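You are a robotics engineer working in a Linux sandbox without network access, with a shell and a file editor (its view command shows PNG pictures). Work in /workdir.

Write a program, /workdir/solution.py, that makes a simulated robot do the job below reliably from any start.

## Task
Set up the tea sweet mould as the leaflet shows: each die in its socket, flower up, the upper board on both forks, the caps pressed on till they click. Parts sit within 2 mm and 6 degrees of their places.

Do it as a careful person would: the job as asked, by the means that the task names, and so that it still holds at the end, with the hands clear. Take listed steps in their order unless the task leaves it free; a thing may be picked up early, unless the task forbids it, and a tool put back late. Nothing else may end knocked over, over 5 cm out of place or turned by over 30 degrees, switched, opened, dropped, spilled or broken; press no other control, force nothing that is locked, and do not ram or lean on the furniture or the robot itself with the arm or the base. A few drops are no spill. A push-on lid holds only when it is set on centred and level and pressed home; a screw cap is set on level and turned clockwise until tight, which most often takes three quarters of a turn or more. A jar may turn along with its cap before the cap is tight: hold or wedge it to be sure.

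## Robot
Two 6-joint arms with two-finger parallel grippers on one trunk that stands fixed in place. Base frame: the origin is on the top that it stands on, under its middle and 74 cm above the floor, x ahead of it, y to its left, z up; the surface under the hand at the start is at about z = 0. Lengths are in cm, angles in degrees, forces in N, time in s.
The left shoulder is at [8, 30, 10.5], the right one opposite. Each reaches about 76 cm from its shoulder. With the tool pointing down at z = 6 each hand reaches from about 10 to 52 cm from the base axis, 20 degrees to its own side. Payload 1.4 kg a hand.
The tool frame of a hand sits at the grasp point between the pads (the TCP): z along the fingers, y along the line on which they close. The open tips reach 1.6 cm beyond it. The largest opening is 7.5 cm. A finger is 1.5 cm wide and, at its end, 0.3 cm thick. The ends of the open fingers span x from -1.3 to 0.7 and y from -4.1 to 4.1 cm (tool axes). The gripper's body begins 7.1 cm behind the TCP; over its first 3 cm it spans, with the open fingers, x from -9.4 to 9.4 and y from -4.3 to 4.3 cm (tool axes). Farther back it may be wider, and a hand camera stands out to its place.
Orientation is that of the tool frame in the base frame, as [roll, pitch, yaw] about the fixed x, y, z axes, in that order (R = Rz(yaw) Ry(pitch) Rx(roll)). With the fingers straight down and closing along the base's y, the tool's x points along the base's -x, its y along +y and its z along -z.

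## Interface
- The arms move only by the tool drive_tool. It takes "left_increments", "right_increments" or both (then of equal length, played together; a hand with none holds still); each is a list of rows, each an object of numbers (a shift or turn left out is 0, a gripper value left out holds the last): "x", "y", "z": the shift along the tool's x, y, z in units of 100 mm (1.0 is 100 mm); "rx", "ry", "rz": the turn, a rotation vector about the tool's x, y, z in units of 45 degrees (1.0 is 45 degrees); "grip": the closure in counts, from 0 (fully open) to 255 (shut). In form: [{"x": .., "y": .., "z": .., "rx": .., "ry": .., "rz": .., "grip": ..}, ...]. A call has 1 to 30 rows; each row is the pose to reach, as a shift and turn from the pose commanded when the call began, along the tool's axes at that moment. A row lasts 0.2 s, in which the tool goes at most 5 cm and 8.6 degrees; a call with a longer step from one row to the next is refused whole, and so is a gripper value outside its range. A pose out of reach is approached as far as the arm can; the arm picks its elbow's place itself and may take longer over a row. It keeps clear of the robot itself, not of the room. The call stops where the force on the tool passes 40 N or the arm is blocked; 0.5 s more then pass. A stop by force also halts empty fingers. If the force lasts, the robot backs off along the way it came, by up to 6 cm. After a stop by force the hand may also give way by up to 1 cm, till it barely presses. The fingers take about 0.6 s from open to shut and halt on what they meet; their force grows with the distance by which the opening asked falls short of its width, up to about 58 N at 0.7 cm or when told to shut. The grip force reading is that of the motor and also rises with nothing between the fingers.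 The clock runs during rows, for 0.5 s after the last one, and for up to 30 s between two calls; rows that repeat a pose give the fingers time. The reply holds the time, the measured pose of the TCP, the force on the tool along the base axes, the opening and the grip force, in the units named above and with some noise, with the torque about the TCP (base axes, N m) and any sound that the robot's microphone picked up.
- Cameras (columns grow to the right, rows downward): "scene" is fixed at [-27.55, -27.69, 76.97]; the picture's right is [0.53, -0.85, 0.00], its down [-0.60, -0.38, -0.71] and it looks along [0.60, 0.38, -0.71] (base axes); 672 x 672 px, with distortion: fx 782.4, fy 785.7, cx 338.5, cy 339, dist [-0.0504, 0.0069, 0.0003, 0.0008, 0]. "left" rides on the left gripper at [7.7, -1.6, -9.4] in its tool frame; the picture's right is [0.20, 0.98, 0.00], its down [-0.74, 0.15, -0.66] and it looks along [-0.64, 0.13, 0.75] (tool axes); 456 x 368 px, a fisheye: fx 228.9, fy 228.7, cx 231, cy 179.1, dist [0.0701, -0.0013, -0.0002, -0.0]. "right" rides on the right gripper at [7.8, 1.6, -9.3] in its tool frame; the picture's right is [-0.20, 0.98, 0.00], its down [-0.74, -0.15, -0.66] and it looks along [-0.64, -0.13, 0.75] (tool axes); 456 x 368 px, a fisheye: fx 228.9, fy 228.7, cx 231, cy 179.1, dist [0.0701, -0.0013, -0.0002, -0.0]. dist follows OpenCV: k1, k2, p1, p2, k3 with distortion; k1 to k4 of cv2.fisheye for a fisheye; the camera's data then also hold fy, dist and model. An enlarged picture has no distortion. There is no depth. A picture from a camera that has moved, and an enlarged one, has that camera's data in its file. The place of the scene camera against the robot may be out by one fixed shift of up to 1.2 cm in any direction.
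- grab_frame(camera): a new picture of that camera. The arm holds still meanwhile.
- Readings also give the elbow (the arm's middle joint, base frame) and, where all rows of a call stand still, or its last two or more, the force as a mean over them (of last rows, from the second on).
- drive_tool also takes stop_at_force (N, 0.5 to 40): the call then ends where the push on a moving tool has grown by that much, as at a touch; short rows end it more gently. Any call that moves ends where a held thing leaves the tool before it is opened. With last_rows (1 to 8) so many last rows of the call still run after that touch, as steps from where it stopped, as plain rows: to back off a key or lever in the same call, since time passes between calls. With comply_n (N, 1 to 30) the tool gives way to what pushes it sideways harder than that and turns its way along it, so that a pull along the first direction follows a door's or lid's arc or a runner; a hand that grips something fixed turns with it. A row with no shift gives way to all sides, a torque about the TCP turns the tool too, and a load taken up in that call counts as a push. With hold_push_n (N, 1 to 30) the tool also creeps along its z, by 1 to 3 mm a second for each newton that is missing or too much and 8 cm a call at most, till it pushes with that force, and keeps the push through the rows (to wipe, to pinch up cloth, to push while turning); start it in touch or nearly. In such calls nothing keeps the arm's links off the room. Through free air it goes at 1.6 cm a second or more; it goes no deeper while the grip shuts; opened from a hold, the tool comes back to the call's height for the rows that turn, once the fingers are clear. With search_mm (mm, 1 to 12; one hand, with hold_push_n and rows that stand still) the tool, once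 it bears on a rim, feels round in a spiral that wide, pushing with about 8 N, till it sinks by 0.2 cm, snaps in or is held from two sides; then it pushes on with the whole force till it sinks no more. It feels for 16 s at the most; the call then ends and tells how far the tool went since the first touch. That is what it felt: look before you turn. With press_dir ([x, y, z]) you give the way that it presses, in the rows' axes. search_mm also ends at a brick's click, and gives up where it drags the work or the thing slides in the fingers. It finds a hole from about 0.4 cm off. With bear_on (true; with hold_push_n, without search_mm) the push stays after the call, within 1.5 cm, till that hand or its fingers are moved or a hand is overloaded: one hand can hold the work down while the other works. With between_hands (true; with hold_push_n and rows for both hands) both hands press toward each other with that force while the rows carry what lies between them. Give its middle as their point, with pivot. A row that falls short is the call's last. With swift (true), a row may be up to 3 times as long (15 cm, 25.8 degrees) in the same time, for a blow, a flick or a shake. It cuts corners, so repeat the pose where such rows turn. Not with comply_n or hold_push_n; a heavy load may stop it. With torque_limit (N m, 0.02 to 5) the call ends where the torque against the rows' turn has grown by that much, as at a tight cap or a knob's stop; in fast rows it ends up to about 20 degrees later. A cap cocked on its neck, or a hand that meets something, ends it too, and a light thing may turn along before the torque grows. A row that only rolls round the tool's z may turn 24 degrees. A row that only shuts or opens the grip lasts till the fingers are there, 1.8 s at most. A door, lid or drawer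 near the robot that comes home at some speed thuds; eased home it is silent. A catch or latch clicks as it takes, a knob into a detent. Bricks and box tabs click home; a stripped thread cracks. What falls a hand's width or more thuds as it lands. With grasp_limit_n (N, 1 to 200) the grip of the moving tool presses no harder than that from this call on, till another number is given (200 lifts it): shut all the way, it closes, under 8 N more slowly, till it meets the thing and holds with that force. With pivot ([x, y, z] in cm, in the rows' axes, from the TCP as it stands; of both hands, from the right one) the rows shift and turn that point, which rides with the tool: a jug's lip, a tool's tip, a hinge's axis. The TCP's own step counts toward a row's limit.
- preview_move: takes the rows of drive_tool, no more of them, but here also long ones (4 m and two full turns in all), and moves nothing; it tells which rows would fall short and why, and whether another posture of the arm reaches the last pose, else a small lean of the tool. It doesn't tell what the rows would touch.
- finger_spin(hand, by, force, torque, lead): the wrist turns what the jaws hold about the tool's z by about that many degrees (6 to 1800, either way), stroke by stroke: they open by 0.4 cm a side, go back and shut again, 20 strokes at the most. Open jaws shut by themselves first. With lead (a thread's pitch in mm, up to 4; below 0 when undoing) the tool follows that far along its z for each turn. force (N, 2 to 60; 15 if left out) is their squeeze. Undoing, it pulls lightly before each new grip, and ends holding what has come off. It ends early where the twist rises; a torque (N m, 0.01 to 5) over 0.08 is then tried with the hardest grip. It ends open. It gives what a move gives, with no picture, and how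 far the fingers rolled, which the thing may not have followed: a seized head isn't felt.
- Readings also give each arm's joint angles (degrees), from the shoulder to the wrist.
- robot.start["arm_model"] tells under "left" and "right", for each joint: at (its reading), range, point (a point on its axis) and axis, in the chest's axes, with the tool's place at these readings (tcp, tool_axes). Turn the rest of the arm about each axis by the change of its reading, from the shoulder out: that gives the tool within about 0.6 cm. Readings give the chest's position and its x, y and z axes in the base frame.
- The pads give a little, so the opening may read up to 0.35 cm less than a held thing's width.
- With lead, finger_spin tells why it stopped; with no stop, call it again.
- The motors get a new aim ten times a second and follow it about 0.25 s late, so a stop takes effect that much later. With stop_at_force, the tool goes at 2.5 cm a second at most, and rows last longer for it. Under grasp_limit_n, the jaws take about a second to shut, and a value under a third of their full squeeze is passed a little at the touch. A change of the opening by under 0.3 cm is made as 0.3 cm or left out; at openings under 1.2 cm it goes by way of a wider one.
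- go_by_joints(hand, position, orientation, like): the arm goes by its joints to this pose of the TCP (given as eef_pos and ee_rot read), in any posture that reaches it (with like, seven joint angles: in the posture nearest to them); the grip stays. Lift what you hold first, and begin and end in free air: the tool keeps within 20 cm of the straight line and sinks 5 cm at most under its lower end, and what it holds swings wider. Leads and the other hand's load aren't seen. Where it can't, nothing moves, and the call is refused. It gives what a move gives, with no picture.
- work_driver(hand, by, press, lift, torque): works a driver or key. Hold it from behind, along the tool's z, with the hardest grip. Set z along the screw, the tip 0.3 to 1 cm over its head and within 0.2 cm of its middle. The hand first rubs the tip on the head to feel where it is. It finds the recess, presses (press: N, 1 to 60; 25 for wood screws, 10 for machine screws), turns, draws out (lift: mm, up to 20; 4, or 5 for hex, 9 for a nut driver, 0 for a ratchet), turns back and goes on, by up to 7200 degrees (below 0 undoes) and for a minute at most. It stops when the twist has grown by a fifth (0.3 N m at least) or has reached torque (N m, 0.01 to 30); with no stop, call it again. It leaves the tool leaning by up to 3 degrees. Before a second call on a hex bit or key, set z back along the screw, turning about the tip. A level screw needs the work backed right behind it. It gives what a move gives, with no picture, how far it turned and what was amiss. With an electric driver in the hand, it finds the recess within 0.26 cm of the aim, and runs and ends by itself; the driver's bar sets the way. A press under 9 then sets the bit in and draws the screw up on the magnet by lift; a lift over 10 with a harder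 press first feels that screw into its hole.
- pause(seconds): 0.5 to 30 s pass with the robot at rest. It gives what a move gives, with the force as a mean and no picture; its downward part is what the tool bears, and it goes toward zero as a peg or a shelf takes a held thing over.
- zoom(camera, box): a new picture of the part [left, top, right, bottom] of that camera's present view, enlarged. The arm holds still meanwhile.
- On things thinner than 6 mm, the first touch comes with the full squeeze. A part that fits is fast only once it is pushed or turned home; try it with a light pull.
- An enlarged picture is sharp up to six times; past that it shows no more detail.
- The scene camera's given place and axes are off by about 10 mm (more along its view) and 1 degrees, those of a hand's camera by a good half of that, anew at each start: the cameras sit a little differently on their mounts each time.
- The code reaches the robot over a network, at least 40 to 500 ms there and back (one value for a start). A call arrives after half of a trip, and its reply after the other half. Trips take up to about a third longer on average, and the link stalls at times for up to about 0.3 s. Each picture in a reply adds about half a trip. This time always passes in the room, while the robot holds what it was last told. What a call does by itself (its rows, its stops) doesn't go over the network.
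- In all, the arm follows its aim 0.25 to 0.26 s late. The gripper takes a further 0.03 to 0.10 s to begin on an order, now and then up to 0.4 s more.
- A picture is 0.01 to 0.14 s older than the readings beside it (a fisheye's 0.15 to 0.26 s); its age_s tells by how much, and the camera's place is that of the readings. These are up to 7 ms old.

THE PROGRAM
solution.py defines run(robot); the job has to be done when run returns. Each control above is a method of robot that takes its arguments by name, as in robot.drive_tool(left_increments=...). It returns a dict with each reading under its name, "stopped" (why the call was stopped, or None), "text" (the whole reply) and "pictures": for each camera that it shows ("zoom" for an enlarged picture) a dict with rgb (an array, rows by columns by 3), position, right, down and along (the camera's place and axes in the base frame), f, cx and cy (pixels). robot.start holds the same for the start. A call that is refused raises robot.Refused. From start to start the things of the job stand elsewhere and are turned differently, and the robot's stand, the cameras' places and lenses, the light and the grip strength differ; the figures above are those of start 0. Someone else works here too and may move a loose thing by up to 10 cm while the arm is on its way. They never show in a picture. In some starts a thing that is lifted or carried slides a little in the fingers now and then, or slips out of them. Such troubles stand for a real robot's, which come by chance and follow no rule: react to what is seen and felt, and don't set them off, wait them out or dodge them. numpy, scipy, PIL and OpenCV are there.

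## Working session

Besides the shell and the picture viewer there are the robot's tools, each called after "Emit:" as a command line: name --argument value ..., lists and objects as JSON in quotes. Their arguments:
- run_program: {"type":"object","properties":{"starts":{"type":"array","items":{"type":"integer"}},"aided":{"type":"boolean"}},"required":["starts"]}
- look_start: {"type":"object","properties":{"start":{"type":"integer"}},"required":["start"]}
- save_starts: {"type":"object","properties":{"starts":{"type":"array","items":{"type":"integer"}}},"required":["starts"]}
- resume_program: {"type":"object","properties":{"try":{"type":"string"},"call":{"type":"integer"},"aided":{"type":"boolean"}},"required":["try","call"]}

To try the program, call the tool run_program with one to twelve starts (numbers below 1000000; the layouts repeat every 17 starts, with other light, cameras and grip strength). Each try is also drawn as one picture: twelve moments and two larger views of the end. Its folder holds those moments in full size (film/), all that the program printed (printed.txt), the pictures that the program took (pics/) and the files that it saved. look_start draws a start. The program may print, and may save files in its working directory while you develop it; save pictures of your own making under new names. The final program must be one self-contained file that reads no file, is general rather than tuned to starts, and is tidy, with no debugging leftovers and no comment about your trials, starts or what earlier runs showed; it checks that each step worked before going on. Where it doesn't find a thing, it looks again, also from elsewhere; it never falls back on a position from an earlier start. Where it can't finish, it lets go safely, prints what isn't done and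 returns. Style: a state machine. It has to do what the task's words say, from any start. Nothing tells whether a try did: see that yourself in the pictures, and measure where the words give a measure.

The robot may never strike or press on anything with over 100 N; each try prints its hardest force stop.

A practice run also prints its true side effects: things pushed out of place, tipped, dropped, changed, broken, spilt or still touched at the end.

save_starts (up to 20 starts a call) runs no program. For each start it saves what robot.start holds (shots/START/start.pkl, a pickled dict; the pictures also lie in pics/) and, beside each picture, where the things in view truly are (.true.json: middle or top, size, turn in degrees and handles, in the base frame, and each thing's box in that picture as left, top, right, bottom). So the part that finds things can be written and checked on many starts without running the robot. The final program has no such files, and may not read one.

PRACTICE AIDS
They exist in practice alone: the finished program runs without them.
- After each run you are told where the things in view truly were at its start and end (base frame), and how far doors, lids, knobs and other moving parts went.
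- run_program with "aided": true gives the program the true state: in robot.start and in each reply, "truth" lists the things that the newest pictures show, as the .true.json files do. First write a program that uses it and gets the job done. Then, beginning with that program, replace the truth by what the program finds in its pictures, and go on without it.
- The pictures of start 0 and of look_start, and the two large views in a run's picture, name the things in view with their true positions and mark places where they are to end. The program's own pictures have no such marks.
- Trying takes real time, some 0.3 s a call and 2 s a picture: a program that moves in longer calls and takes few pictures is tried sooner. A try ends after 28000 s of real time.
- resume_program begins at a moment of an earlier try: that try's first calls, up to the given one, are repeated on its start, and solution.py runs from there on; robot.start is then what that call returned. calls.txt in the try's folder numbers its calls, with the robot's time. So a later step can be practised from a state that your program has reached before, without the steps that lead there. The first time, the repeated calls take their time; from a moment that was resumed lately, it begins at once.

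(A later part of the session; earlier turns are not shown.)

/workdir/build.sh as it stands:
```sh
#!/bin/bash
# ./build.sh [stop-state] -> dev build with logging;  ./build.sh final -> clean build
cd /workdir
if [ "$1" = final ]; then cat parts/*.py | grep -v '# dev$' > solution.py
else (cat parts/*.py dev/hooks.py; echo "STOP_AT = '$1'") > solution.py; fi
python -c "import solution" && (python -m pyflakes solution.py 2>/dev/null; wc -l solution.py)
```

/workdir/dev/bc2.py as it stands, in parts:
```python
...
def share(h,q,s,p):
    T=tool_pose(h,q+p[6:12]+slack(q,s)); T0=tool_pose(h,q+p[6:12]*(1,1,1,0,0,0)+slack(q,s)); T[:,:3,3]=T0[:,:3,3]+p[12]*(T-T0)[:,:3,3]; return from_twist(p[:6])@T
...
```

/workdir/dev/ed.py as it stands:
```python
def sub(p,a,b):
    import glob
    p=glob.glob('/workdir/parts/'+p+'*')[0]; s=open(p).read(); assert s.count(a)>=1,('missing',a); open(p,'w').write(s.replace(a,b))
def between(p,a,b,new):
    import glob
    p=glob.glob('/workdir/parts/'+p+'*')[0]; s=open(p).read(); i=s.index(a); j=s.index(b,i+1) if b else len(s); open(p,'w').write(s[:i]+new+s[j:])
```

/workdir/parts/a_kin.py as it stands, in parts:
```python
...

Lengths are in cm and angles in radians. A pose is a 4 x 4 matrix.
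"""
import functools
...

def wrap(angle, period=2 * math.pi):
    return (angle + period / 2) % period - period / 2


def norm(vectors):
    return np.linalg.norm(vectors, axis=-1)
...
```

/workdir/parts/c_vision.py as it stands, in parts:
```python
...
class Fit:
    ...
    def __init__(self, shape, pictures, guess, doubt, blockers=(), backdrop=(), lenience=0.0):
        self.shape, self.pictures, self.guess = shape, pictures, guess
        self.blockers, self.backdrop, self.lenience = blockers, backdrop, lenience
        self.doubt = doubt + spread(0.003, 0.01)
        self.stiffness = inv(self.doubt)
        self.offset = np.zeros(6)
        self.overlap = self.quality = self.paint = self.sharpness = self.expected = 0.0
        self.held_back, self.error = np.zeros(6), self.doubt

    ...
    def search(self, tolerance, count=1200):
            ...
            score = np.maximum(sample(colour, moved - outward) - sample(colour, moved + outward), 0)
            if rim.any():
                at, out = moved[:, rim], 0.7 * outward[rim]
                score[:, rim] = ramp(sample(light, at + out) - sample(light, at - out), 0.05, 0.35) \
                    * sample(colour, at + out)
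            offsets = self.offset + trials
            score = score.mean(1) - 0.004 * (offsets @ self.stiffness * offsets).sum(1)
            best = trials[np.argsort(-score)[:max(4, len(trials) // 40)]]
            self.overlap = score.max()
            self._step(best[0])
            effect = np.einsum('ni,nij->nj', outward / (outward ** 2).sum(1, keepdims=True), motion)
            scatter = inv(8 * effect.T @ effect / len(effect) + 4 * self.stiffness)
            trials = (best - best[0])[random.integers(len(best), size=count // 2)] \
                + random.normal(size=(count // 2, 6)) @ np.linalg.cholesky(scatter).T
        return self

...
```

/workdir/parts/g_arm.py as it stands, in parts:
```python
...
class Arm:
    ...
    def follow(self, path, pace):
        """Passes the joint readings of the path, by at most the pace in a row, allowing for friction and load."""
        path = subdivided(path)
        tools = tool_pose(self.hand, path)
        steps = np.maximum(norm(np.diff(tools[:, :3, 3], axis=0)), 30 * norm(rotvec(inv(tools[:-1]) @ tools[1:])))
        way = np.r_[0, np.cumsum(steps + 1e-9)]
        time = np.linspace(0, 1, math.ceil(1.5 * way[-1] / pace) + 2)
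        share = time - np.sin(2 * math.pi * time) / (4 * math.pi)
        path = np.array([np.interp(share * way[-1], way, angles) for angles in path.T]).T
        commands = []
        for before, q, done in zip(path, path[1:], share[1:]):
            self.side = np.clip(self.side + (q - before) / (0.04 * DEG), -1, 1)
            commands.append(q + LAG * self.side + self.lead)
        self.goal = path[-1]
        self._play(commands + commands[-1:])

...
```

```bash
cd /workdir/dev && grep -n "wrap\|overlap" ../parts/*.py hooks.py | cut -c1-120; cat > e1.py <<'EOF'
from ed import *
sub('a', '''def wrap(angle, period=2 * math.pi):
    return (angle + period / 2) % period - period / 2


''', '')
sub('a', '''Lengths are in cm and angles in radians. A pose is a 4 x 4 matrix.
''', '''Models of the things are fitted to the edges in the pictures (Fit). A Kalman filter (Belief) turns these fits into the
poses of the things and the errors of the arms and cameras. A state machine (Job) takes one part after the other to its
seat, in the leaflet's order, and checks each step by sight, by the fingers' opening or by ear.

Lengths are in cm and angles in radians. A pose is a 4 x 4 matrix.
''')
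sub('c', 'self.overlap = self.quality = ', 'self.quality = ')
sub('c', '            self.overlap = score.max()\n', '')
sub('g', 'for before, q, done in zip(path, path[1:], share[1:]):', 'for before, q in zip(path, path[1:]):')
EOF
python e1.py; cd ..; ./build.sh final; python /tmp/unused.py; ls dev/*.png *.png /tmp/*leaf*.png 2>/dev/null | head
```

```text
../parts/a_kin.py:102:def wrap(angle, period=2 * math.pi):
../parts/c_vision.py:99:        self.overlap = self.quality = self.paint = self.sharpness = self.expected = 0.0
../parts/c_vision.py:142:            self.overlap = score.max()
2187 solution.py
unused ['_']
visible {'backdrop'}
undefined set()
```

```bash
cd /workdir; ls runs | head -5; ls runs/001*/pics | head -20; df -h /workdir | tail -1
```

```text
002_start3
003_start13
004_start0
004_start12
004_start3
/dev/vda        252G  9.8G   72G  12% /ls: cannot access 'runs/001*/pics': No such file or directory
```

```bash
cd /workdir; ls runs/002_start3/pics runs/003_start13/pics 2>/dev/null | head -30; ls; ls /tmp/*.png | head -20
```

```text
runs/002_start3/pics:
000_scene.png
build.sh
dev
n
old
parts
pics
runs
s
shots
solution.py
start0
/tmp/a.png
/tmp/b.png
/tmp/cal_008_start0_left.png
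/tmp/cal_008_start0_right.png
/tmp/cal_009_start11_left.png
/tmp/cal_009_start11_right.png
/tmp/cal_009_start16_left.png
/tmp/cal_009_start16_right.png
/tmp/cal_009_start21_left.png
/tmp/cal_009_start21_right.png
/tmp/cal_009_start3_left.png
/tmp/cal_009_start3_right.png
/tmp/fit.png
/tmp/hands.png
/tmp/m0.png
/tmp/m1.png
/tmp/m2.png
/tmp/m3.png
/tmp/m4.png
/tmp/m5.png
```

```bash
cd /workdir; ls pics old | head -20
```

```text
7:- fork 6.2x3.4x1.6, slot opens to -x, x -3.1..-0.9, width ~1.3; place centre at +-15.85 (leaflet)
8-- dies h 4, top chamfer .1: round 16-gon r1.6; square 2.6; oval 12-gon 1.2x1.9; hex r1.7 vertex on x; diamond 1.5x2. cap r1.3 h2.1 domed
9-- finger outline (x,z): (.7,1.6),(-.5,1.6),(-5.5,-3.7),(-9.3,-4.9),top -6.8; thickness .3@1.6,.55@0,.9@-1.5,2.3@-5; plate z-6.9..-8.5,x-9.2..-.2,y+-3.9; cyl r2.85 about x=-4.4 to z-18; J5 housing x-13.6..-7.6,z-13.4..-20.5 (on link4); camera cube (8.1,-+1.7,-10.7) r1.7
10-## Arm: follows cmd within ~2 mm (per joint deadband ~0.3-0.5deg), stick-slip ~0.6mm, ~1 N/mm; drive_tool gives no pictures; q4<=88 limits height of a vertical tool
old:
parts_v0
parts_v1
parts_v2
parts_v3
parts_v4

pics:
```

Emit:
run_program --starts '[102,103,104,105,106,107,108,109,110,111,112,113]'

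```text
start 102: the program ran to its end; ended at 804 s after 520 calls; force stops 0; side effects: none; picture: runs/029_start102/film.png
truly, at the start (base frame, cm): lower die board middle [36.4, 7.1, 4.3], turned -102.0 degrees; square sweet die middle [51.2, 18.8, 2.0], turned 46.0 degrees; oval sweet die middle [31.9, 42.2, 2.0], turned -160.0 degrees; hexagonal sweet die middle [48.1, 42.9, 2.0], turned -21.0 degrees; diamond sweet die middle [46.9, 10.8, 2.0], turned 26.0 degrees; upper cup board middle [19.7, 16.1, 1.2], turned 61.0 degrees; spacer fork middle [16.2, -25.1, 0.8], turned -48.0 degrees; spacer fork middle [13.9, -11.3, 0.8], turned 168.0 degrees; red post cap middle [29.0, -18.8, 1.1], turned 150.0 degrees; red post cap middle [25.1, -7.0, 1.1], turned -135.0 degrees; sweet mould leaflet middle [64.8, 2.7, 13.3], turned -106.0 degrees
truly, at the end (base frame, cm): lower die board middle [36.4, 7.1, 4.3], turned -102.0 degrees; round sweet die middle [38.4, 16.5, 4.6], turned -79.0 degrees; square sweet die middle [37.4, 11.8, 4.6], turned 78.0 degrees; oval sweet die middle [36.4, 7.1, 4.6], turned 79.0 degrees; hexagonal sweet die middle [35.5, 2.5, 4.6], turned -102.0 degrees; diamond sweet die middle [34.5, -2.2, 4.6], turned 78.0 degrees; upper cup board middle [36.4, 7.2, 6.4], turned -102.0 degrees; spacer fork middle [39.6, 22.7, 4.4], turned 78.0 degrees; spacer fork middle [33.3, -8.4, 4.4], turned -101.0 degrees; red post cap middle [33.6, -6.9, 8.7], turned 173.0 degrees; red post cap middle [39.3, 21.2, 8.7], turned -26.0 degrees

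start 103: the program ran to its end; ended at 552 s after 481 calls; force stops 0; side effects: none; picture: runs/029_start103/film.png
truly, at the start (base frame, cm): lower die board middle [40.0, -19.6, 4.3], turned 126.0 degrees; round sweet die middle [9.7, 4.8, 2.0], turned -161.0 degrees; square sweet die middle [35.5, 4.9, 2.0], turned -86.0 degrees; oval sweet die middle [13.6, -4.1, 2.0], turned 2.0 degrees; hexagonal sweet die middle [26.5, 3.5, 2.0], turned -131.0 degrees; diamond sweet die middle [22.4, -4.8, 2.0], turned 106.0 degrees; upper cup board middle [29.6, -25.9, 1.2], turned -53.0 degrees; spacer fork middle [20.7, -30.5, 0.8], turned 180.0 degrees; spacer fork middle [60.3, -54.5, 0.8], turned -80.0 degrees; red post cap middle [26.1, -52.7, 1.1], turned -106.0 degrees; red post cap middle [21.1, -50.2, 1.1], turned 30.0 degrees; sweet mould leaflet middle [61.4, -20.5, 13.3], turned -53.0 degrees
truly, at the end (base frame, cm): lower die board middle [40.0, -19.6, 4.3], turned 126.0 degrees; round sweet die middle [45.6, -27.4, 4.6], turned 171.0 degrees; square sweet die middle [42.8, -23.5, 4.6], turned -54.0 degrees; oval sweet die middle [40.0, -19.6, 4.6], turned -55.0 degrees; hexagonal sweet die middle [37.2, -15.7, 4.6], turned -174.0 degrees; diamond sweet die middle [34.4, -11.8, 4.6], turned 126.0 degrees; upper cup board middle [40.0, -19.6, 6.4], turned 126.0 degrees; spacer fork middle [30.7, -6.7, 4.4], turned 126.0 degrees; spacer fork middle [49.3, -32.5, 4.4], turned -54.0 degrees; red post cap middle [31.7, -8.0, 8.7], turned -9.0 degrees; red post cap middle [48.3, -31.2, 8.7], turned 80.0 degrees

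start 104: the program ran to its end; ended at 691 s after 522 calls; force stops 0; side effects: none; picture: runs/029_start104/film.png
truly, at the start (base frame, cm): lower die board middle [34.6, -15.1, 4.3], turned -94.0 degrees; round sweet die middle [44.3, 8.8, 2.0], turned 80.0 degrees; square sweet die middle [33.9, 17.4, 2.0], turned -168.0 degrees; oval sweet die middle [55.4, 11.3, 2.0], turned -41.0 degrees; hexagonal sweet die middle [9.4, 7.0, 2.0], turned 163.0 degrees; diamond sweet die middle [12.0, 14.5, 2.0], turned -91.0 degrees; upper cup board middle [26.3, -11.2, 1.2], turned -94.0 degrees; spacer fork middle [41.4, -18.3, 0.8], turned -93.0 degrees; spacer fork middle [36.7, -38.3, 0.8], turned -63.0 degrees; red post cap middle [18.9, -15.7, 1.1], turned 172.0 degrees; red post cap middle [40.9, -31.5, 1.1], turned 59.0 degrees; sweet mould leaflet middle [63.5, -14.6, 13.3], turned -96.0 degrees
truly, at the end (base frame, cm): lower die board middle [34.6, -15.1, 4.3], turned -94.0 degrees; round sweet die middle [35.3, -5.5, 4.6], turned 41.0 degrees; square sweet die middle [34.9, -10.3, 4.6], turned 86.0 degrees; oval sweet die middle [34.5, -15.1, 4.6], turned -95.0 degrees; hexagonal sweet die middle [34.2, -19.9, 4.6], turned 86.0 degrees; diamond sweet die middle [33.9, -24.6, 4.6], turned 86.0 degrees; upper cup board middle [34.6, -15.1, 6.4], turned -94.0 degrees; spacer fork middle [33.4, -30.9, 4.4], turned -95.0 degrees; red post cap middle [35.6, -0.8, 8.7], turned -147.0 degrees; red post cap middle [33.5, -29.3, 8.7], turned 73.0 degrees

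start 105: the program ran to its end; ended at 793 s after 497 calls; force stops 0; side effects: none; picture: runs/029_start105/film.png
truly, at the start (base frame, cm): lower die board middle [39.3, -3.4, 4.3], turned -87.0 degrees; round sweet die middle [30.8, 9.6, 2.0], turned 167.0 degrees; square sweet die middle [49.4, 15.3, 2.0], turned 165.0 degrees; oval sweet die middle [51.0, -2.5, 2.0], turned 13.0 degrees; hexagonal sweet die middle [57.7, 17.7, 2.0], turned -178.0 degrees; diamond sweet die middle [21.4, 17.1, 2.0], turned 162.0 degrees; upper cup board middle [15.4, -4.8, 1.2], turned -82.0 degrees; spacer fork middle [47.1, -29.7, 0.8], turned -77.0 degrees; spacer fork middle [34.1, -33.5, 0.8], turned 35.0 degrees; red post cap middle [27.9, -1.8, 1.1], turned -73.0 degrees; red post cap middle [29.6, -15.1, 1.1], turned 54.0 degrees; sweet mould leaflet middle [65.5, -9.0, 13.3], turned -91.0 degrees
truly, at the end (base frame, cm): lower die board middle [39.3, -3.4, 4.3], turned -87.0 degrees; round sweet die middle [38.8, 6.1, 4.6], turned 161.0 degrees; square sweet die middle [39.1, 1.3, 4.6], turned -177.0 degrees; oval sweet die middle [39.3, -3.4, 4.6], turned 93.0 degrees; hexagonal sweet die middle [39.6, -8.2, 4.6], turned 153.0 degrees; diamond sweet die middle [39.9, -13.0, 4.6], turned 93.0 degrees; upper cup board middle [39.4, -3.5, 6.4], turned -87.0 degrees; spacer fork middle [38.5, 12.4, 4.4], turned 93.0 degrees; spacer fork middle [40.3, -19.3, 4.4], turned -87.0 degrees; red post cap middle [40.1, -17.7, 8.7], turned -104.0 degrees; red post cap middle [38.5, 10.8, 8.7], turned 70.0 degrees

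start 106: the program ran to its end; ended at 626 s after 481 calls; force stops 0; side effects: none; picture: runs/029_start106/film.png
truly, at the start (base frame, cm): lower die board middle [36.4, 0.8, 4.3], turned -100.0 degrees; round sweet die middle [7.0, 16.4, 2.0], turned 130.0 degrees; square sweet die middle [33.3, 38.3, 2.0], turned 87.0 degrees; oval sweet die middle [51.7, 16.1, 2.0], turned -147.0 degrees; hexagonal sweet die middle [12.4, 4.7, 2.0], turned -74.0 degrees; diamond sweet die middle [16.1, -7.7, 2.0], turned 112.0 degrees; upper cup board middle [23.4, -0.9, 1.2], turned -85.0 degrees; spacer fork middle [26.5, -39.5, 0.8], turned 9.0 degrees; spacer fork middle [41.6, -24.2, 0.8], turned -88.0 degrees; red post cap middle [47.2, -34.8, 1.1], turned -19.0 degrees; red post cap middle [12.7, -17.2, 1.1], turned 98.0 degrees; sweet mould leaflet middle [61.9, -9.2, 13.3], turned -84.0 degrees
truly, at the end (base frame, cm): lower die board middle [36.4, 0.8, 4.3], turned -100.0 degrees; round sweet die middle [38.1, 10.3, 4.6], turned 170.0 degrees; square sweet die middle [37.2, 5.6, 4.6], turned 80.0 degrees; oval sweet die middle [36.4, 0.8, 4.6], turned -100.0 degrees; hexagonal sweet die middle [35.6, -3.9, 4.6], turned -40.0 degrees; diamond sweet die middle [34.8, -8.6, 4.6], turned 80.0 degrees; upper cup board middle [36.4, 0.8, 6.4], turned -100.0 degrees; spacer fork middle [39.1, 16.5, 4.4], turned 80.0 degrees; spacer fork middle [33.7, -14.8, 4.4], turned -100.0 degrees; red post cap middle [34.0, -13.3, 8.7], turned 19.0 degrees; red post cap middle [38.9, 14.9, 8.7], turned -65.0 degrees

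start 107: the program ran to its end; ended at 816 s after 549 calls; force stops 0; side effects: none; picture: runs/029_start107/film.png
truly, at the start (base frame, cm): lower die board middle [39.3, 5.1, 4.3], turned -84.0 degrees; round sweet die middle [56.3, 40.2, 2.0], turned -41.0 degrees; square sweet die middle [29.4, 48.6, 2.0], turned -42.0 degrees; oval sweet die middle [40.1, 39.6, 2.0], turned -57.0 degrees; hexagonal sweet die middle [32.1, 41.0, 2.0], turned -97.0 degrees; diamond sweet die middle [30.0, 32.4, 2.0], turned -13.0 degrees; upper cup board middle [26.6, 10.5, 1.2], turned -101.0 degrees; spacer fork middle [14.5, -20.4, 0.8], turned -34.0 degrees; spacer fork middle [23.1, -23.7, 0.8], turned 46.0 degrees; red post cap middle [24.5, -11.5, 1.1], turned -139.0 degrees; red post cap middle [33.0, -18.3, 1.1], turned 3.0 degrees; sweet mould leaflet middle [63.5, 5.9, 13.3], turned -101.0 degrees
truly, at the end (base frame, cm): lower die board middle [39.4, 5.1, 4.3], turned -84.0 degrees; round sweet die middle [38.3, 14.6, 4.6], turned -106.0 degrees; square sweet die middle [38.9, 9.9, 4.6], turned -84.0 degrees; oval sweet die middle [39.4, 5.1, 4.6], turned -84.0 degrees; hexagonal sweet die middle [39.9, 0.3, 4.6], turned -144.0 degrees; diamond sweet die middle [40.4, -4.4, 4.6], turned -84.0 degrees; upper cup board middle [39.4, 5.1, 6.4], turned -84.0 degrees; spacer fork middle [37.6, 20.9, 4.4], turned 95.0 degrees; spacer fork middle [41.0, -10.7, 4.4], turned -84.0 degrees; red post cap middle [40.9, -9.1, 8.7], turned -146.0 degrees; red post cap middle [37.8, 19.3, 8.7], turned 59.0 degrees

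start 108: the program ran to its end; ended at 667 s after 469 calls; force stops 0; side effects: none; picture: runs/029_start108/film.png
truly, at the start (base frame, cm): lower die board middle [40.9, 14.8, 4.3], turned -120.0 degrees; round sweet die middle [69.4, 31.5, 2.0], turned 46.0 degrees; square sweet die middle [43.8, 45.9, 2.0], turned -162.0 degrees; oval sweet die middle [52.4, 49.6, 2.0], turned 146.0 degrees; hexagonal sweet die middle [56.9, 30.0, 2.0], turned 163.0 degrees; diamond sweet die middle [45.4, 2.0, 2.0], turned 85.0 degrees; upper cup board middle [25.3, 30.3, 1.2], turned -98.0 degrees; spacer fork middle [42.8, -7.4, 0.8], turned 130.0 degrees; spacer fork middle [15.9, 4.0, 0.8], turned -54.0 degrees; red post cap middle [14.5, -18.3, 1.1], turned 31.0 degrees; red post cap middle [36.1, -17.6, 1.1], turned -40.0 degrees; sweet mould leaflet middle [65.5, 0.0, 13.3], turned -119.0 degrees
truly, at the end (base frame, cm): lower die board middle [40.9, 14.8, 4.3], turned -120.0 degrees; round sweet die middle [45.7, 23.1, 4.6], turned -7.0 degrees; square sweet die middle [43.3, 19.0, 4.6], turned 150.0 degrees; oval sweet die middle [40.9, 14.8, 4.6], turned 60.0 degrees; hexagonal sweet die middle [38.5, 10.7, 4.6], turned 120.0 degrees; diamond sweet die middle [36.1, 6.5, 4.6], turned 60.0 degrees; upper cup board middle [40.9, 14.8, 6.4], turned -120.0 degrees; spacer fork middle [48.8, 28.6, 4.4], turned 60.0 degrees; spacer fork middle [33.0, 1.1, 4.4], turned -120.0 degrees; red post cap middle [48.0, 27.2, 8.7], turned -122.0 degrees; red post cap middle [33.8, 2.4, 8.7], turned -1.0 degrees

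start 109: the program ran to its end; ended at 740 s after 485 calls; force stops 0; side effects: none; picture: runs/029_start109/film.png
truly, at the start (base frame, cm): lower die board middle [45.2, -20.9, 4.3], turned 123.0 degrees; round sweet die middle [29.4, 4.2, 2.0], turned 80.0 degrees; square sweet die middle [23.7, 8.8, 2.0], turned 152.0 degrees; oval sweet die middle [13.5, -25.1, 2.0], turned -50.0 degrees; hexagonal sweet die middle [17.6, -5.4, 2.0], turned 46.0 degrees; diamond sweet die middle [38.2, 5.7, 2.0], turned 32.0 degrees; upper cup board middle [29.6, -25.9, 1.2], turned -70.0 degrees; spacer fork middle [53.6, -14.1, 0.8], turned 128.0 degrees; spacer fork middle [60.3, -42.1, 0.8], turned 69.0 degrees; red post cap middle [46.9, -37.2, 1.1], turned 136.0 degrees; red post cap middle [38.1, -54.1, 1.1], turned -24.0 degrees; sweet mould leaflet middle [65.7, -4.5, 13.3], turned -46.0 degrees
truly, at the end (base frame, cm): lower die board middle [45.2, -20.9, 4.3], turned 123.0 degrees; round sweet die middle [50.5, -28.9, 4.6], turned 56.0 degrees; square sweet die middle [47.8, -24.9, 4.6], turned 123.0 degrees; oval sweet die middle [45.2, -20.9, 4.6], turned -57.0 degrees; hexagonal sweet die middle [42.6, -16.8, 4.6], turned 4.0 degrees; diamond sweet die middle [39.9, -12.9, 4.6], turned 123.0 degrees; upper cup board middle [45.2, -20.9, 6.4], turned 123.0 degrees; spacer fork middle [36.5, -7.6, 4.4], turned 124.0 degrees; spacer fork middle [53.9, -34.1, 4.4], turned -57.0 degrees; red post cap middle [53.1, -32.8, 8.7], turned 90.0 degrees; red post cap middle [37.3, -9.0, 8.7], turned 51.0 degrees

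start 110: the program ran to its end; ended at 693 s after 491 calls; force stops 0; side effects: none; picture: runs/029_start110/film.png
truly, at the start (base frame, cm): lower die board middle [36.4, -9.4, 4.3], turned -51.0 degrees; round sweet die middle [13.2, -10.7, 2.0], turned 178.0 degrees; square sweet die middle [13.1, 4.9, 2.0], turned 73.0 degrees; oval sweet die middle [19.4, 27.1, 2.0], turned 171.0 degrees; hexagonal sweet die middle [27.3, 27.1, 2.0], turned -150.0 degrees; diamond sweet die middle [5.9, -7.4, 2.0], turned -141.0 degrees; upper cup board middle [26.2, -16.3, 1.2], turned -58.0 degrees; spacer fork middle [17.5, -27.7, 0.8], turned 130.0 degrees; spacer fork middle [45.1, -53.8, 0.8], turned 134.0 degrees; red post cap middle [33.4, -41.5, 1.1], turned -135.0 degrees; red post cap middle [54.7, -35.5, 1.1], turned -155.0 degrees; sweet mould leaflet middle [49.1, 9.2, 13.3], turned -54.0 degrees
truly, at the end (base frame, cm): lower die board middle [36.3, -9.4, 4.3], turned -51.0 degrees; round sweet die middle [30.3, -1.9, 4.6], turned -141.0 degrees; square sweet die middle [33.3, -5.6, 4.6], turned 38.0 degrees; oval sweet die middle [36.3, -9.4, 4.6], turned 128.0 degrees; hexagonal sweet die middle [39.3, -13.1, 4.6], turned 128.0 degrees; diamond sweet die middle [42.3, -16.9, 4.6], turned 129.0 degrees; upper cup board middle [36.3, -9.4, 6.4], turned -51.0 degrees; spacer fork middle [46.2, -21.8, 4.4], turned -51.0 degrees; spacer fork middle [26.4, 3.0, 4.4], turned 129.0 degrees; red post cap middle [27.4, 1.8, 8.7], turned -54.0 degrees; red post cap middle [45.2, -20.6, 8.7], turned -101.0 degrees

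start 111: the program ran to its end; ended at 716 s after 576 calls; force stops 0; side effects: none; picture: runs/029_start111/film.png
truly, at the start (base frame, cm): lower die board middle [38.4, -0.6, 4.3], turned 129.0 degrees; round sweet die middle [20.0, 4.0, 2.0], turned -174.0 degrees; square sweet die middle [21.0, 14.0, 2.0], turned -14.0 degrees; oval sweet die middle [10.5, -1.3, 2.0], turned 53.0 degrees; hexagonal sweet die middle [6.0, -9.9, 2.0], turned 35.0 degrees; diamond sweet die middle [26.0, 21.3, 2.0], turned 50.0 degrees; upper cup board middle [30.7, -18.7, 1.2], turned 152.0 degrees; spacer fork middle [33.2, -47.7, 0.8], turned 121.0 degrees; spacer fork middle [54.8, -19.2, 0.8], turned 1.0 degrees; red post cap middle [62.3, -36.9, 1.1], turned -157.0 degrees; red post cap middle [47.6, -39.6, 1.1], turned -152.0 degrees; sweet mould leaflet middle [54.5, 15.4, 13.3], turned -44.0 degrees
truly, at the end (base frame, cm): lower die board middle [38.4, -0.6, 4.3], turned 129.0 degrees; round sweet die middle [44.4, -8.1, 4.6], turned 151.0 degrees; square sweet die middle [41.4, -4.3, 4.6], turned -51.0 degrees; oval sweet die middle [38.4, -0.6, 4.6], turned -51.0 degrees; hexagonal sweet die middle [35.4, 3.2, 4.6], turned -51.0 degrees; diamond sweet die middle [32.4, 6.9, 4.6], turned 129.0 degrees; upper cup board middle [38.4, -0.5, 6.4], turned 129.0 degrees; spacer fork middle [48.3, -12.9, 4.4], turned -51.0 degrees; spacer fork middle [28.5, 11.8, 4.4], turned 129.0 degrees; red post cap middle [29.4, 10.6, 8.7], turned -79.0 degrees; red post cap middle [47.4, -11.7, 8.7], turned -116.0 degrees

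start 112: the program ran to its end; ended at 714 s after 542 calls; force stops 0; side effects: none; picture: runs/029_start112/film.png
truly, at the start (base frame, cm): lower die board middle [44.9, 9.1, 4.3], turned 84.0 degrees; round sweet die middle [37.8, 35.9, 2.0], turned 177.0 degrees; square sweet die middle [24.8, 45.7, 2.0], turned 67.0 degrees; oval sweet die middle [40.5, 44.2, 2.0], turned 70.0 degrees; hexagonal sweet die middle [50.8, 31.9, 2.0], turned 103.0 degrees; diamond sweet die middle [18.0, 13.7, 2.0], turned -170.0 degrees; upper cup board middle [30.8, 14.8, 1.2], turned -98.0 degrees; spacer fork middle [32.9, -27.3, 0.8], turned -72.0 degrees; spacer fork middle [33.6, -12.1, 0.8], turned -80.0 degrees; red post cap middle [14.6, -15.2, 1.1], turned -132.0 degrees; red post cap middle [53.3, -10.3, 1.1], turned -23.0 degrees; sweet mould leaflet middle [69.5, 12.5, 13.3], turned -106.0 degrees
truly, at the end (base frame, cm): lower die board middle [44.9, 9.1, 4.3], turned 84.0 degrees; round sweet die middle [43.9, -0.4, 4.6], turned 152.0 degrees; square sweet die middle [44.4, 4.4, 4.6], turned -6.0 degrees; oval sweet die middle [44.9, 9.1, 4.6], turned 84.0 degrees; hexagonal sweet die middle [45.4, 13.9, 4.6], turned 84.0 degrees; diamond sweet die middle [45.9, 18.7, 4.6], turned -96.0 degrees; upper cup board middle [44.9, 9.1, 6.4], turned 84.0 degrees; spacer fork middle [46.6, 24.9, 4.4], turned 84.0 degrees; spacer fork middle [43.3, -6.6, 4.4], turned -96.0 degrees; red post cap middle [46.4, 23.4, 8.7], turned -9.0 degrees; red post cap middle [43.4, -5.1, 8.7], turned -24.0 degrees

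start 113: the program ran to its end; ended at 658 s after 494 calls; force stops 0; side effects: none; picture: runs/029_start113/film.png
truly, at the start (base frame, cm): lower die board middle [35.4, 1.4, 4.3], turned -95.0 degrees; round sweet die middle [14.4, 35.1, 2.0], turned 103.0 degrees; square sweet die middle [38.0, 25.4, 2.0], turned -75.0 degrees; oval sweet die middle [14.3, 18.8, 2.0], turned 174.0 degrees; hexagonal sweet die middle [26.5, 40.7, 2.0], turned 41.0 degrees; diamond sweet die middle [14.1, 5.4, 2.0], turned -78.0 degrees; upper cup board middle [26.6, 1.3, 1.2], turned -95.0 degrees; spacer fork middle [45.9, 4.7, 0.8], turned 99.0 degrees; spacer fork middle [40.9, -22.6, 0.8], turned 46.0 degrees; red post cap middle [26.9, -19.8, 1.1], turned 143.0 degrees; red post cap middle [24.6, -31.5, 1.1], turned 75.0 degrees; sweet mould leaflet middle [61.9, -0.9, 13.3], turned -102.0 degrees
truly, at the end (base frame, cm): lower die board middle [35.4, 1.4, 4.3], turned -95.0 degrees; round sweet die middle [36.1, 10.9, 4.6], turned 18.0 degrees; square sweet die middle [35.8, 6.2, 4.6], turned -95.0 degrees; oval sweet die middle [35.4, 1.3, 4.6], turned 86.0 degrees; hexagonal sweet die middle [35.0, -3.4, 4.6], turned -95.0 degrees; diamond sweet die middle [34.6, -8.2, 4.6], turned -94.0 degrees; upper cup board middle [35.4, 1.4, 6.4], turned -94.0 degrees; spacer fork middle [36.6, 17.2, 4.4], turned 86.0 degrees; spacer fork middle [34.1, -14.4, 4.4], turned -95.0 degrees; red post cap middle [36.5, 15.6, 8.7], turned -173.0 degrees; red post cap middle [34.2, -12.9, 8.7], turned 132.0 degrees
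```

```bash
cd /workdir; ls runs/029_start104 runs/029_start104/film; head -c 600 runs/029_start104/calls.txt; for d in runs/029_*; do echo $d $(grep -c pause $d/calls.txt) $(grep -c -i -E "thud|left the|stopped" $d/calls.txt) $(wc -c < $d/printed.txt 2>/dev/null); done
```

```text
runs/029_start104:
calls.txt
film
film.png
pics
printed.txt
solution.py

runs/029_start104/film:
00_0s.png
01_40s.png
02_83s.png
03_117s.png
04_174s.png
05_260s.png
06_338s.png
07_400s.png
08_551s.png
09_565s.png
10_608s.png
11_691s.png
1 6.0 s drive_tool
2 6.8 s go_by_joints
3 8.1 s drive_tool
4 8.3 s grab_frame
5 8.5 s zoom
6 9.9 s drive_tool
7 15.8 s drive_tool
8 16.7 s go_by_joints
9 18.3 s drive_tool
10 18.5 s grab_frame
11 18.7 s zoom
12 20.1 s drive_tool
13 20.3 s grab_frame
14 21.2 s zoom
15 22.9 s zoom
16 23.9 s zoom
17 24.5 s zoom
18 25.1 s zoom
19 25.6 s zoom
20 25.9 s zoom
21 26.2 s zoom
22 26.5 s zoom
23 33.4 s drive_tool
24 37.7 s drive_tool
25 37.8 s grab_frame
26 38.0 s zoom
27 40.1 s zoom
28 42.3 s zoom
29 43.3 s zoom
30 44.4 s zoom
31 45.5 s zoom
32 46.4 s zoom
33 46.7 s zoom
34 49.2 s drive_tool
35 49.4 s gruns/029_start102 1 0 0
runs/029_start103 0 0 0
runs/029_start104 0 0 0
runs/029_start105 1 0 0
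runs/029_start106 0 0 0
runs/029_start107 2 0 0
runs/029_start108 0 0 0
runs/029_start109 0 0 0
runs/029_start110 0 0 0
runs/029_start111 1 0 0
runs/029_start112 1 0 0
runs/029_start113 1 0 0
```

View /workdir/runs/029_start104/film.png

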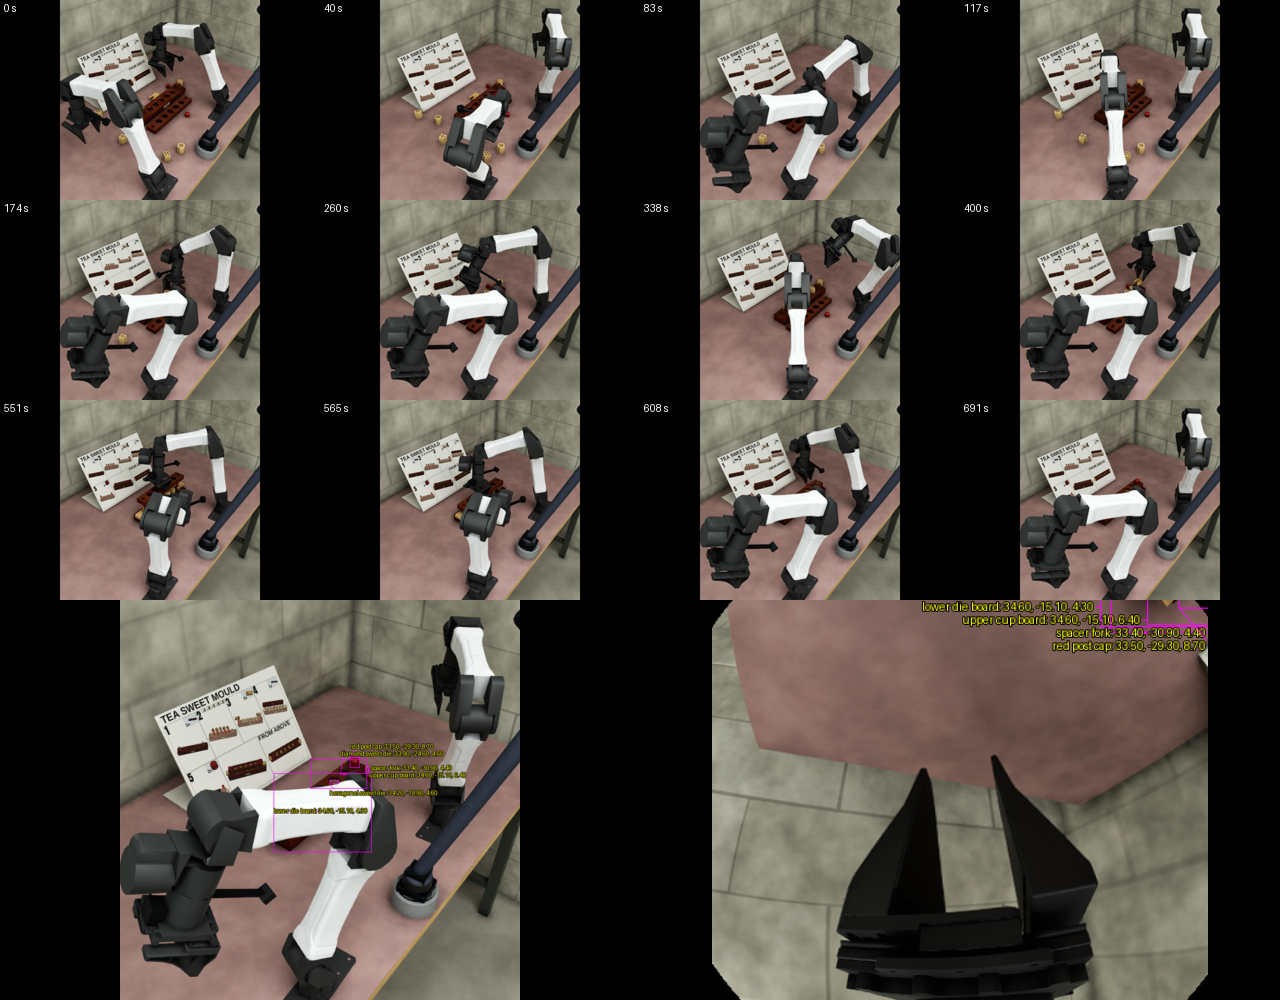

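```bash
cd /workdir; ls runs/029_start104/pics | grep png | tail -6; ls runs/029_start104/pics | wc -l; ls runs/029_start104/pics | tail -4; python - <<'EOF'
import glob,cv2,numpy as np
f=sorted(glob.glob('/workdir/runs/029_start104/pics/*.png'))[-4:]
ims=[cv2.imread(x) for x in f]
ims=[cv2.resize(i,(int(i.shape[1]*400/i.shape[0]),400)) for i in ims]
cv2.imwrite('/tmp/end104.png',np.hstack(ims[:2]+ims[3:]))
EOF
```

```text
554_zoom.png
555_zoom.png
558_right.png
559_zoom.png
560_zoom.png
561_zoom.png
632
560_zoom.json
560_zoom.png
561_zoom.json
561_zoom.png
```

View /tmp/end104.png

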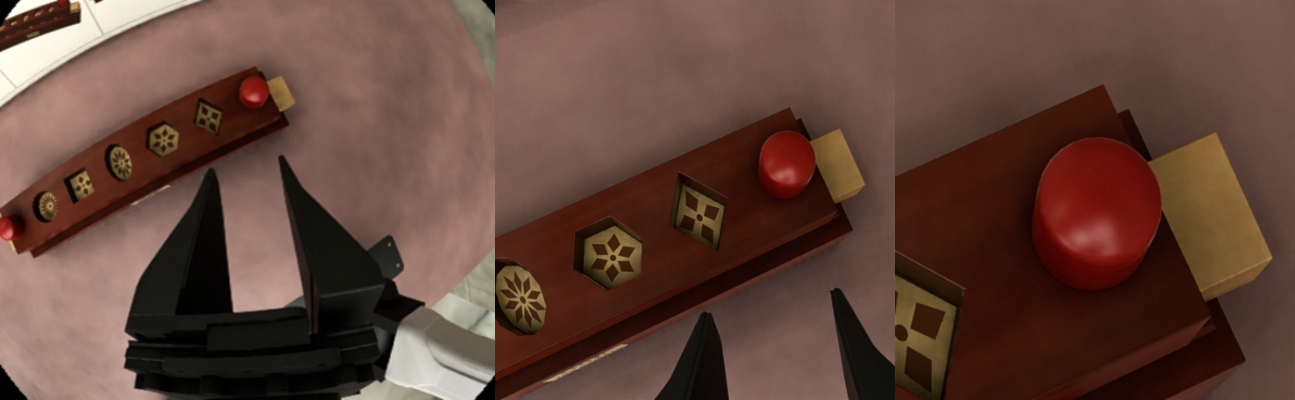

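```bash
cd /workdir; python - <<'EOF'
import glob,cv2,numpy as np
f=sorted(glob.glob('/workdir/runs/029_start104/pics/*.png'))[-8:-4]; print(f)
ims=[cv2.imread(x) for x in f]
ims=[cv2.resize(i,(int(i.shape[1]*400/i.shape[0]),400)) for i in ims]
cv2.imwrite('/tmp/end104b.png',np.hstack(ims[:3]))
EOF
for s in 102 105 107 111 112 113; do echo "== $s"; grep -B7 -A3 pause runs/029_start$s/calls.txt | awk '{printf "%s:%s(%s) ",$1,substr($4,1,5),$2}'; echo; done
```

```text
['/workdir/runs/029_start104/pics/551_zoom.png', '/workdir/runs/029_start104/pics/553_right.png', '/workdir/runs/029_start104/pics/554_zoom.png', '/workdir/runs/029_start104/pics/555_zoom.png']
== 102
87:grab_(134.2) 88:zoom(134.5) 89:drive(136.7) 90:drive(143.1) 91:grab_(143.3) 92:zoom(143.6) 93:zoom(144.2) 94:pause(147.4) 95:drive(148.7) 96:drive(150.1) 97:drive(152.1) 
== 105
334:zoom(546.9) 335:zoom(547.4) 336:drive(549.1) 337:drive(552.9) 338:grab_(553.2) 339:zoom(553.7) 340:zoom(554.6) 341:pause(560.9) 342:drive(562.1) 343:drive(564.3) 344:drive(565.6) 
== 107
168:zoom(249.8) 169:drive(251.4) 170:drive(256.8) 171:grab_(257.1) 172:zoom(257.5) 173:zoom(258.2) 174:zoom(259.6) 175:pause(262.1) 176:drive(263.4) 177:drive(264.8) 178:drive(266.3) --:() 333:drive(482.1) 334:grab_(482.3) 335:zoom(482.7) 336:grab_(483.3) 337:zoom(483.7) 338:grab_(484.3) 339:zoom(484.7) 340:pause(487.2) 341:drive(488.6) 342:drive(490.7) 343:drive(492.9) 
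== 111
293:zoom(376.4) 294:drive(379.2) 295:grab_(379.4) 296:zoom(379.6) 297:drive(381.6) 298:grab_(381.8) 299:zoom(382.0) 300:pause(384.9) 301:drive(386.9) 302:drive(389.0) 303:drive(395.6) 
== 112
355:drive(469.0) 356:grab_(469.1) 357:drive(471.4) 358:drive(473.9) 359:grab_(473.9) 360:zoom(474.1) 361:drive(477.2) 362:pause(479.2) 363:drive(480.4) 364:drive(481.9) 365:drive(484.2) 
== 113
168:zoom(220.7) 169:drive(229.4) 170:drive(236.1) 171:drive(239.1) 172:grab_(239.2) 173:zoom(239.3) 174:zoom(239.7) 175:pause(242.8) 176:drive(244.0) 177:drive(246.0) 178:drive(247.2) 
```

View /tmp/end104b.png

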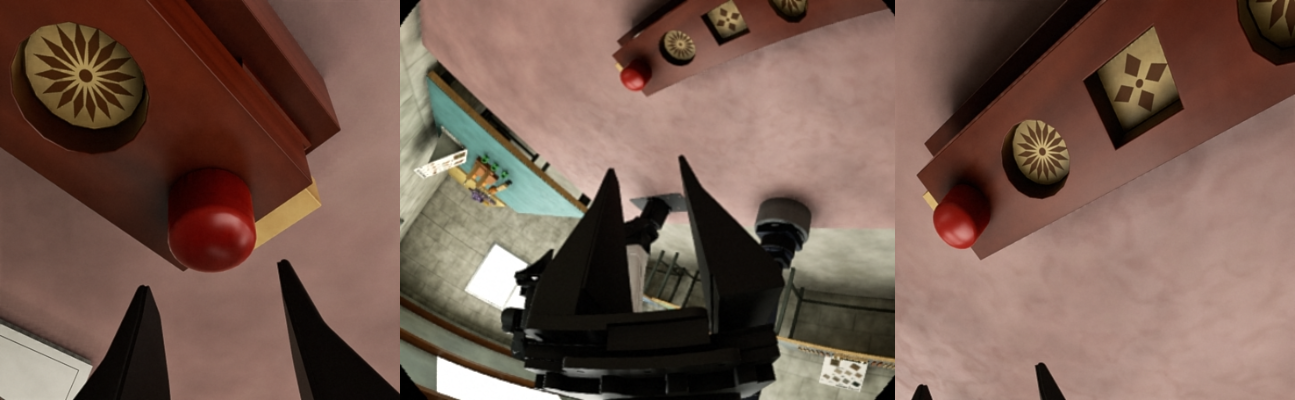

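```bash
cd /workdir; cat > dev/sb.py <<'EOF'
"""sb.py RUN:CALL:N ... -> /tmp/sb.png, the last N pictures before that call, a row each"""
import glob,cv2,numpy as np,sys
rows=[]
for a in sys.argv[1:]:
    run,call,n=a.split(':'); d='/workdir/runs/'+run
    calls=[int(l.split()[0]) for l in open(d+'/calls.txt') if l.split()[3] in('zoom','grab_frame')]
    f=[x for x in sorted(glob.glob(d+'/pics/*.png')) if '/000_' not in x]
    assert len(f)==len(calls),(len(f),len(calls))
    ims=[]
    for c,x in [(c,x) for c,x in zip(calls,f) if c<=int(call)][-int(n):]:
        i=cv2.resize(cv2.imread(x),(250,250)); cv2.putText(i,'%s:%d'%(run[-3:],c),(3,14),0,.5,(0,255,0),1); ims.append(i)
    rows.append(np.hstack(ims))
w=max(r.shape[1] for r in rows)
cv2.imwrite('/tmp/sb.png',np.vstack([np.pad(r,((0,0),(0,w-r.shape[1]),(0,0))) for r in rows]))
EOF
python dev/sb.py 029_start107:333:6 029_start107:340:6 029_start111:300:6 029_start112:370:6
```

```text
(no output)
```

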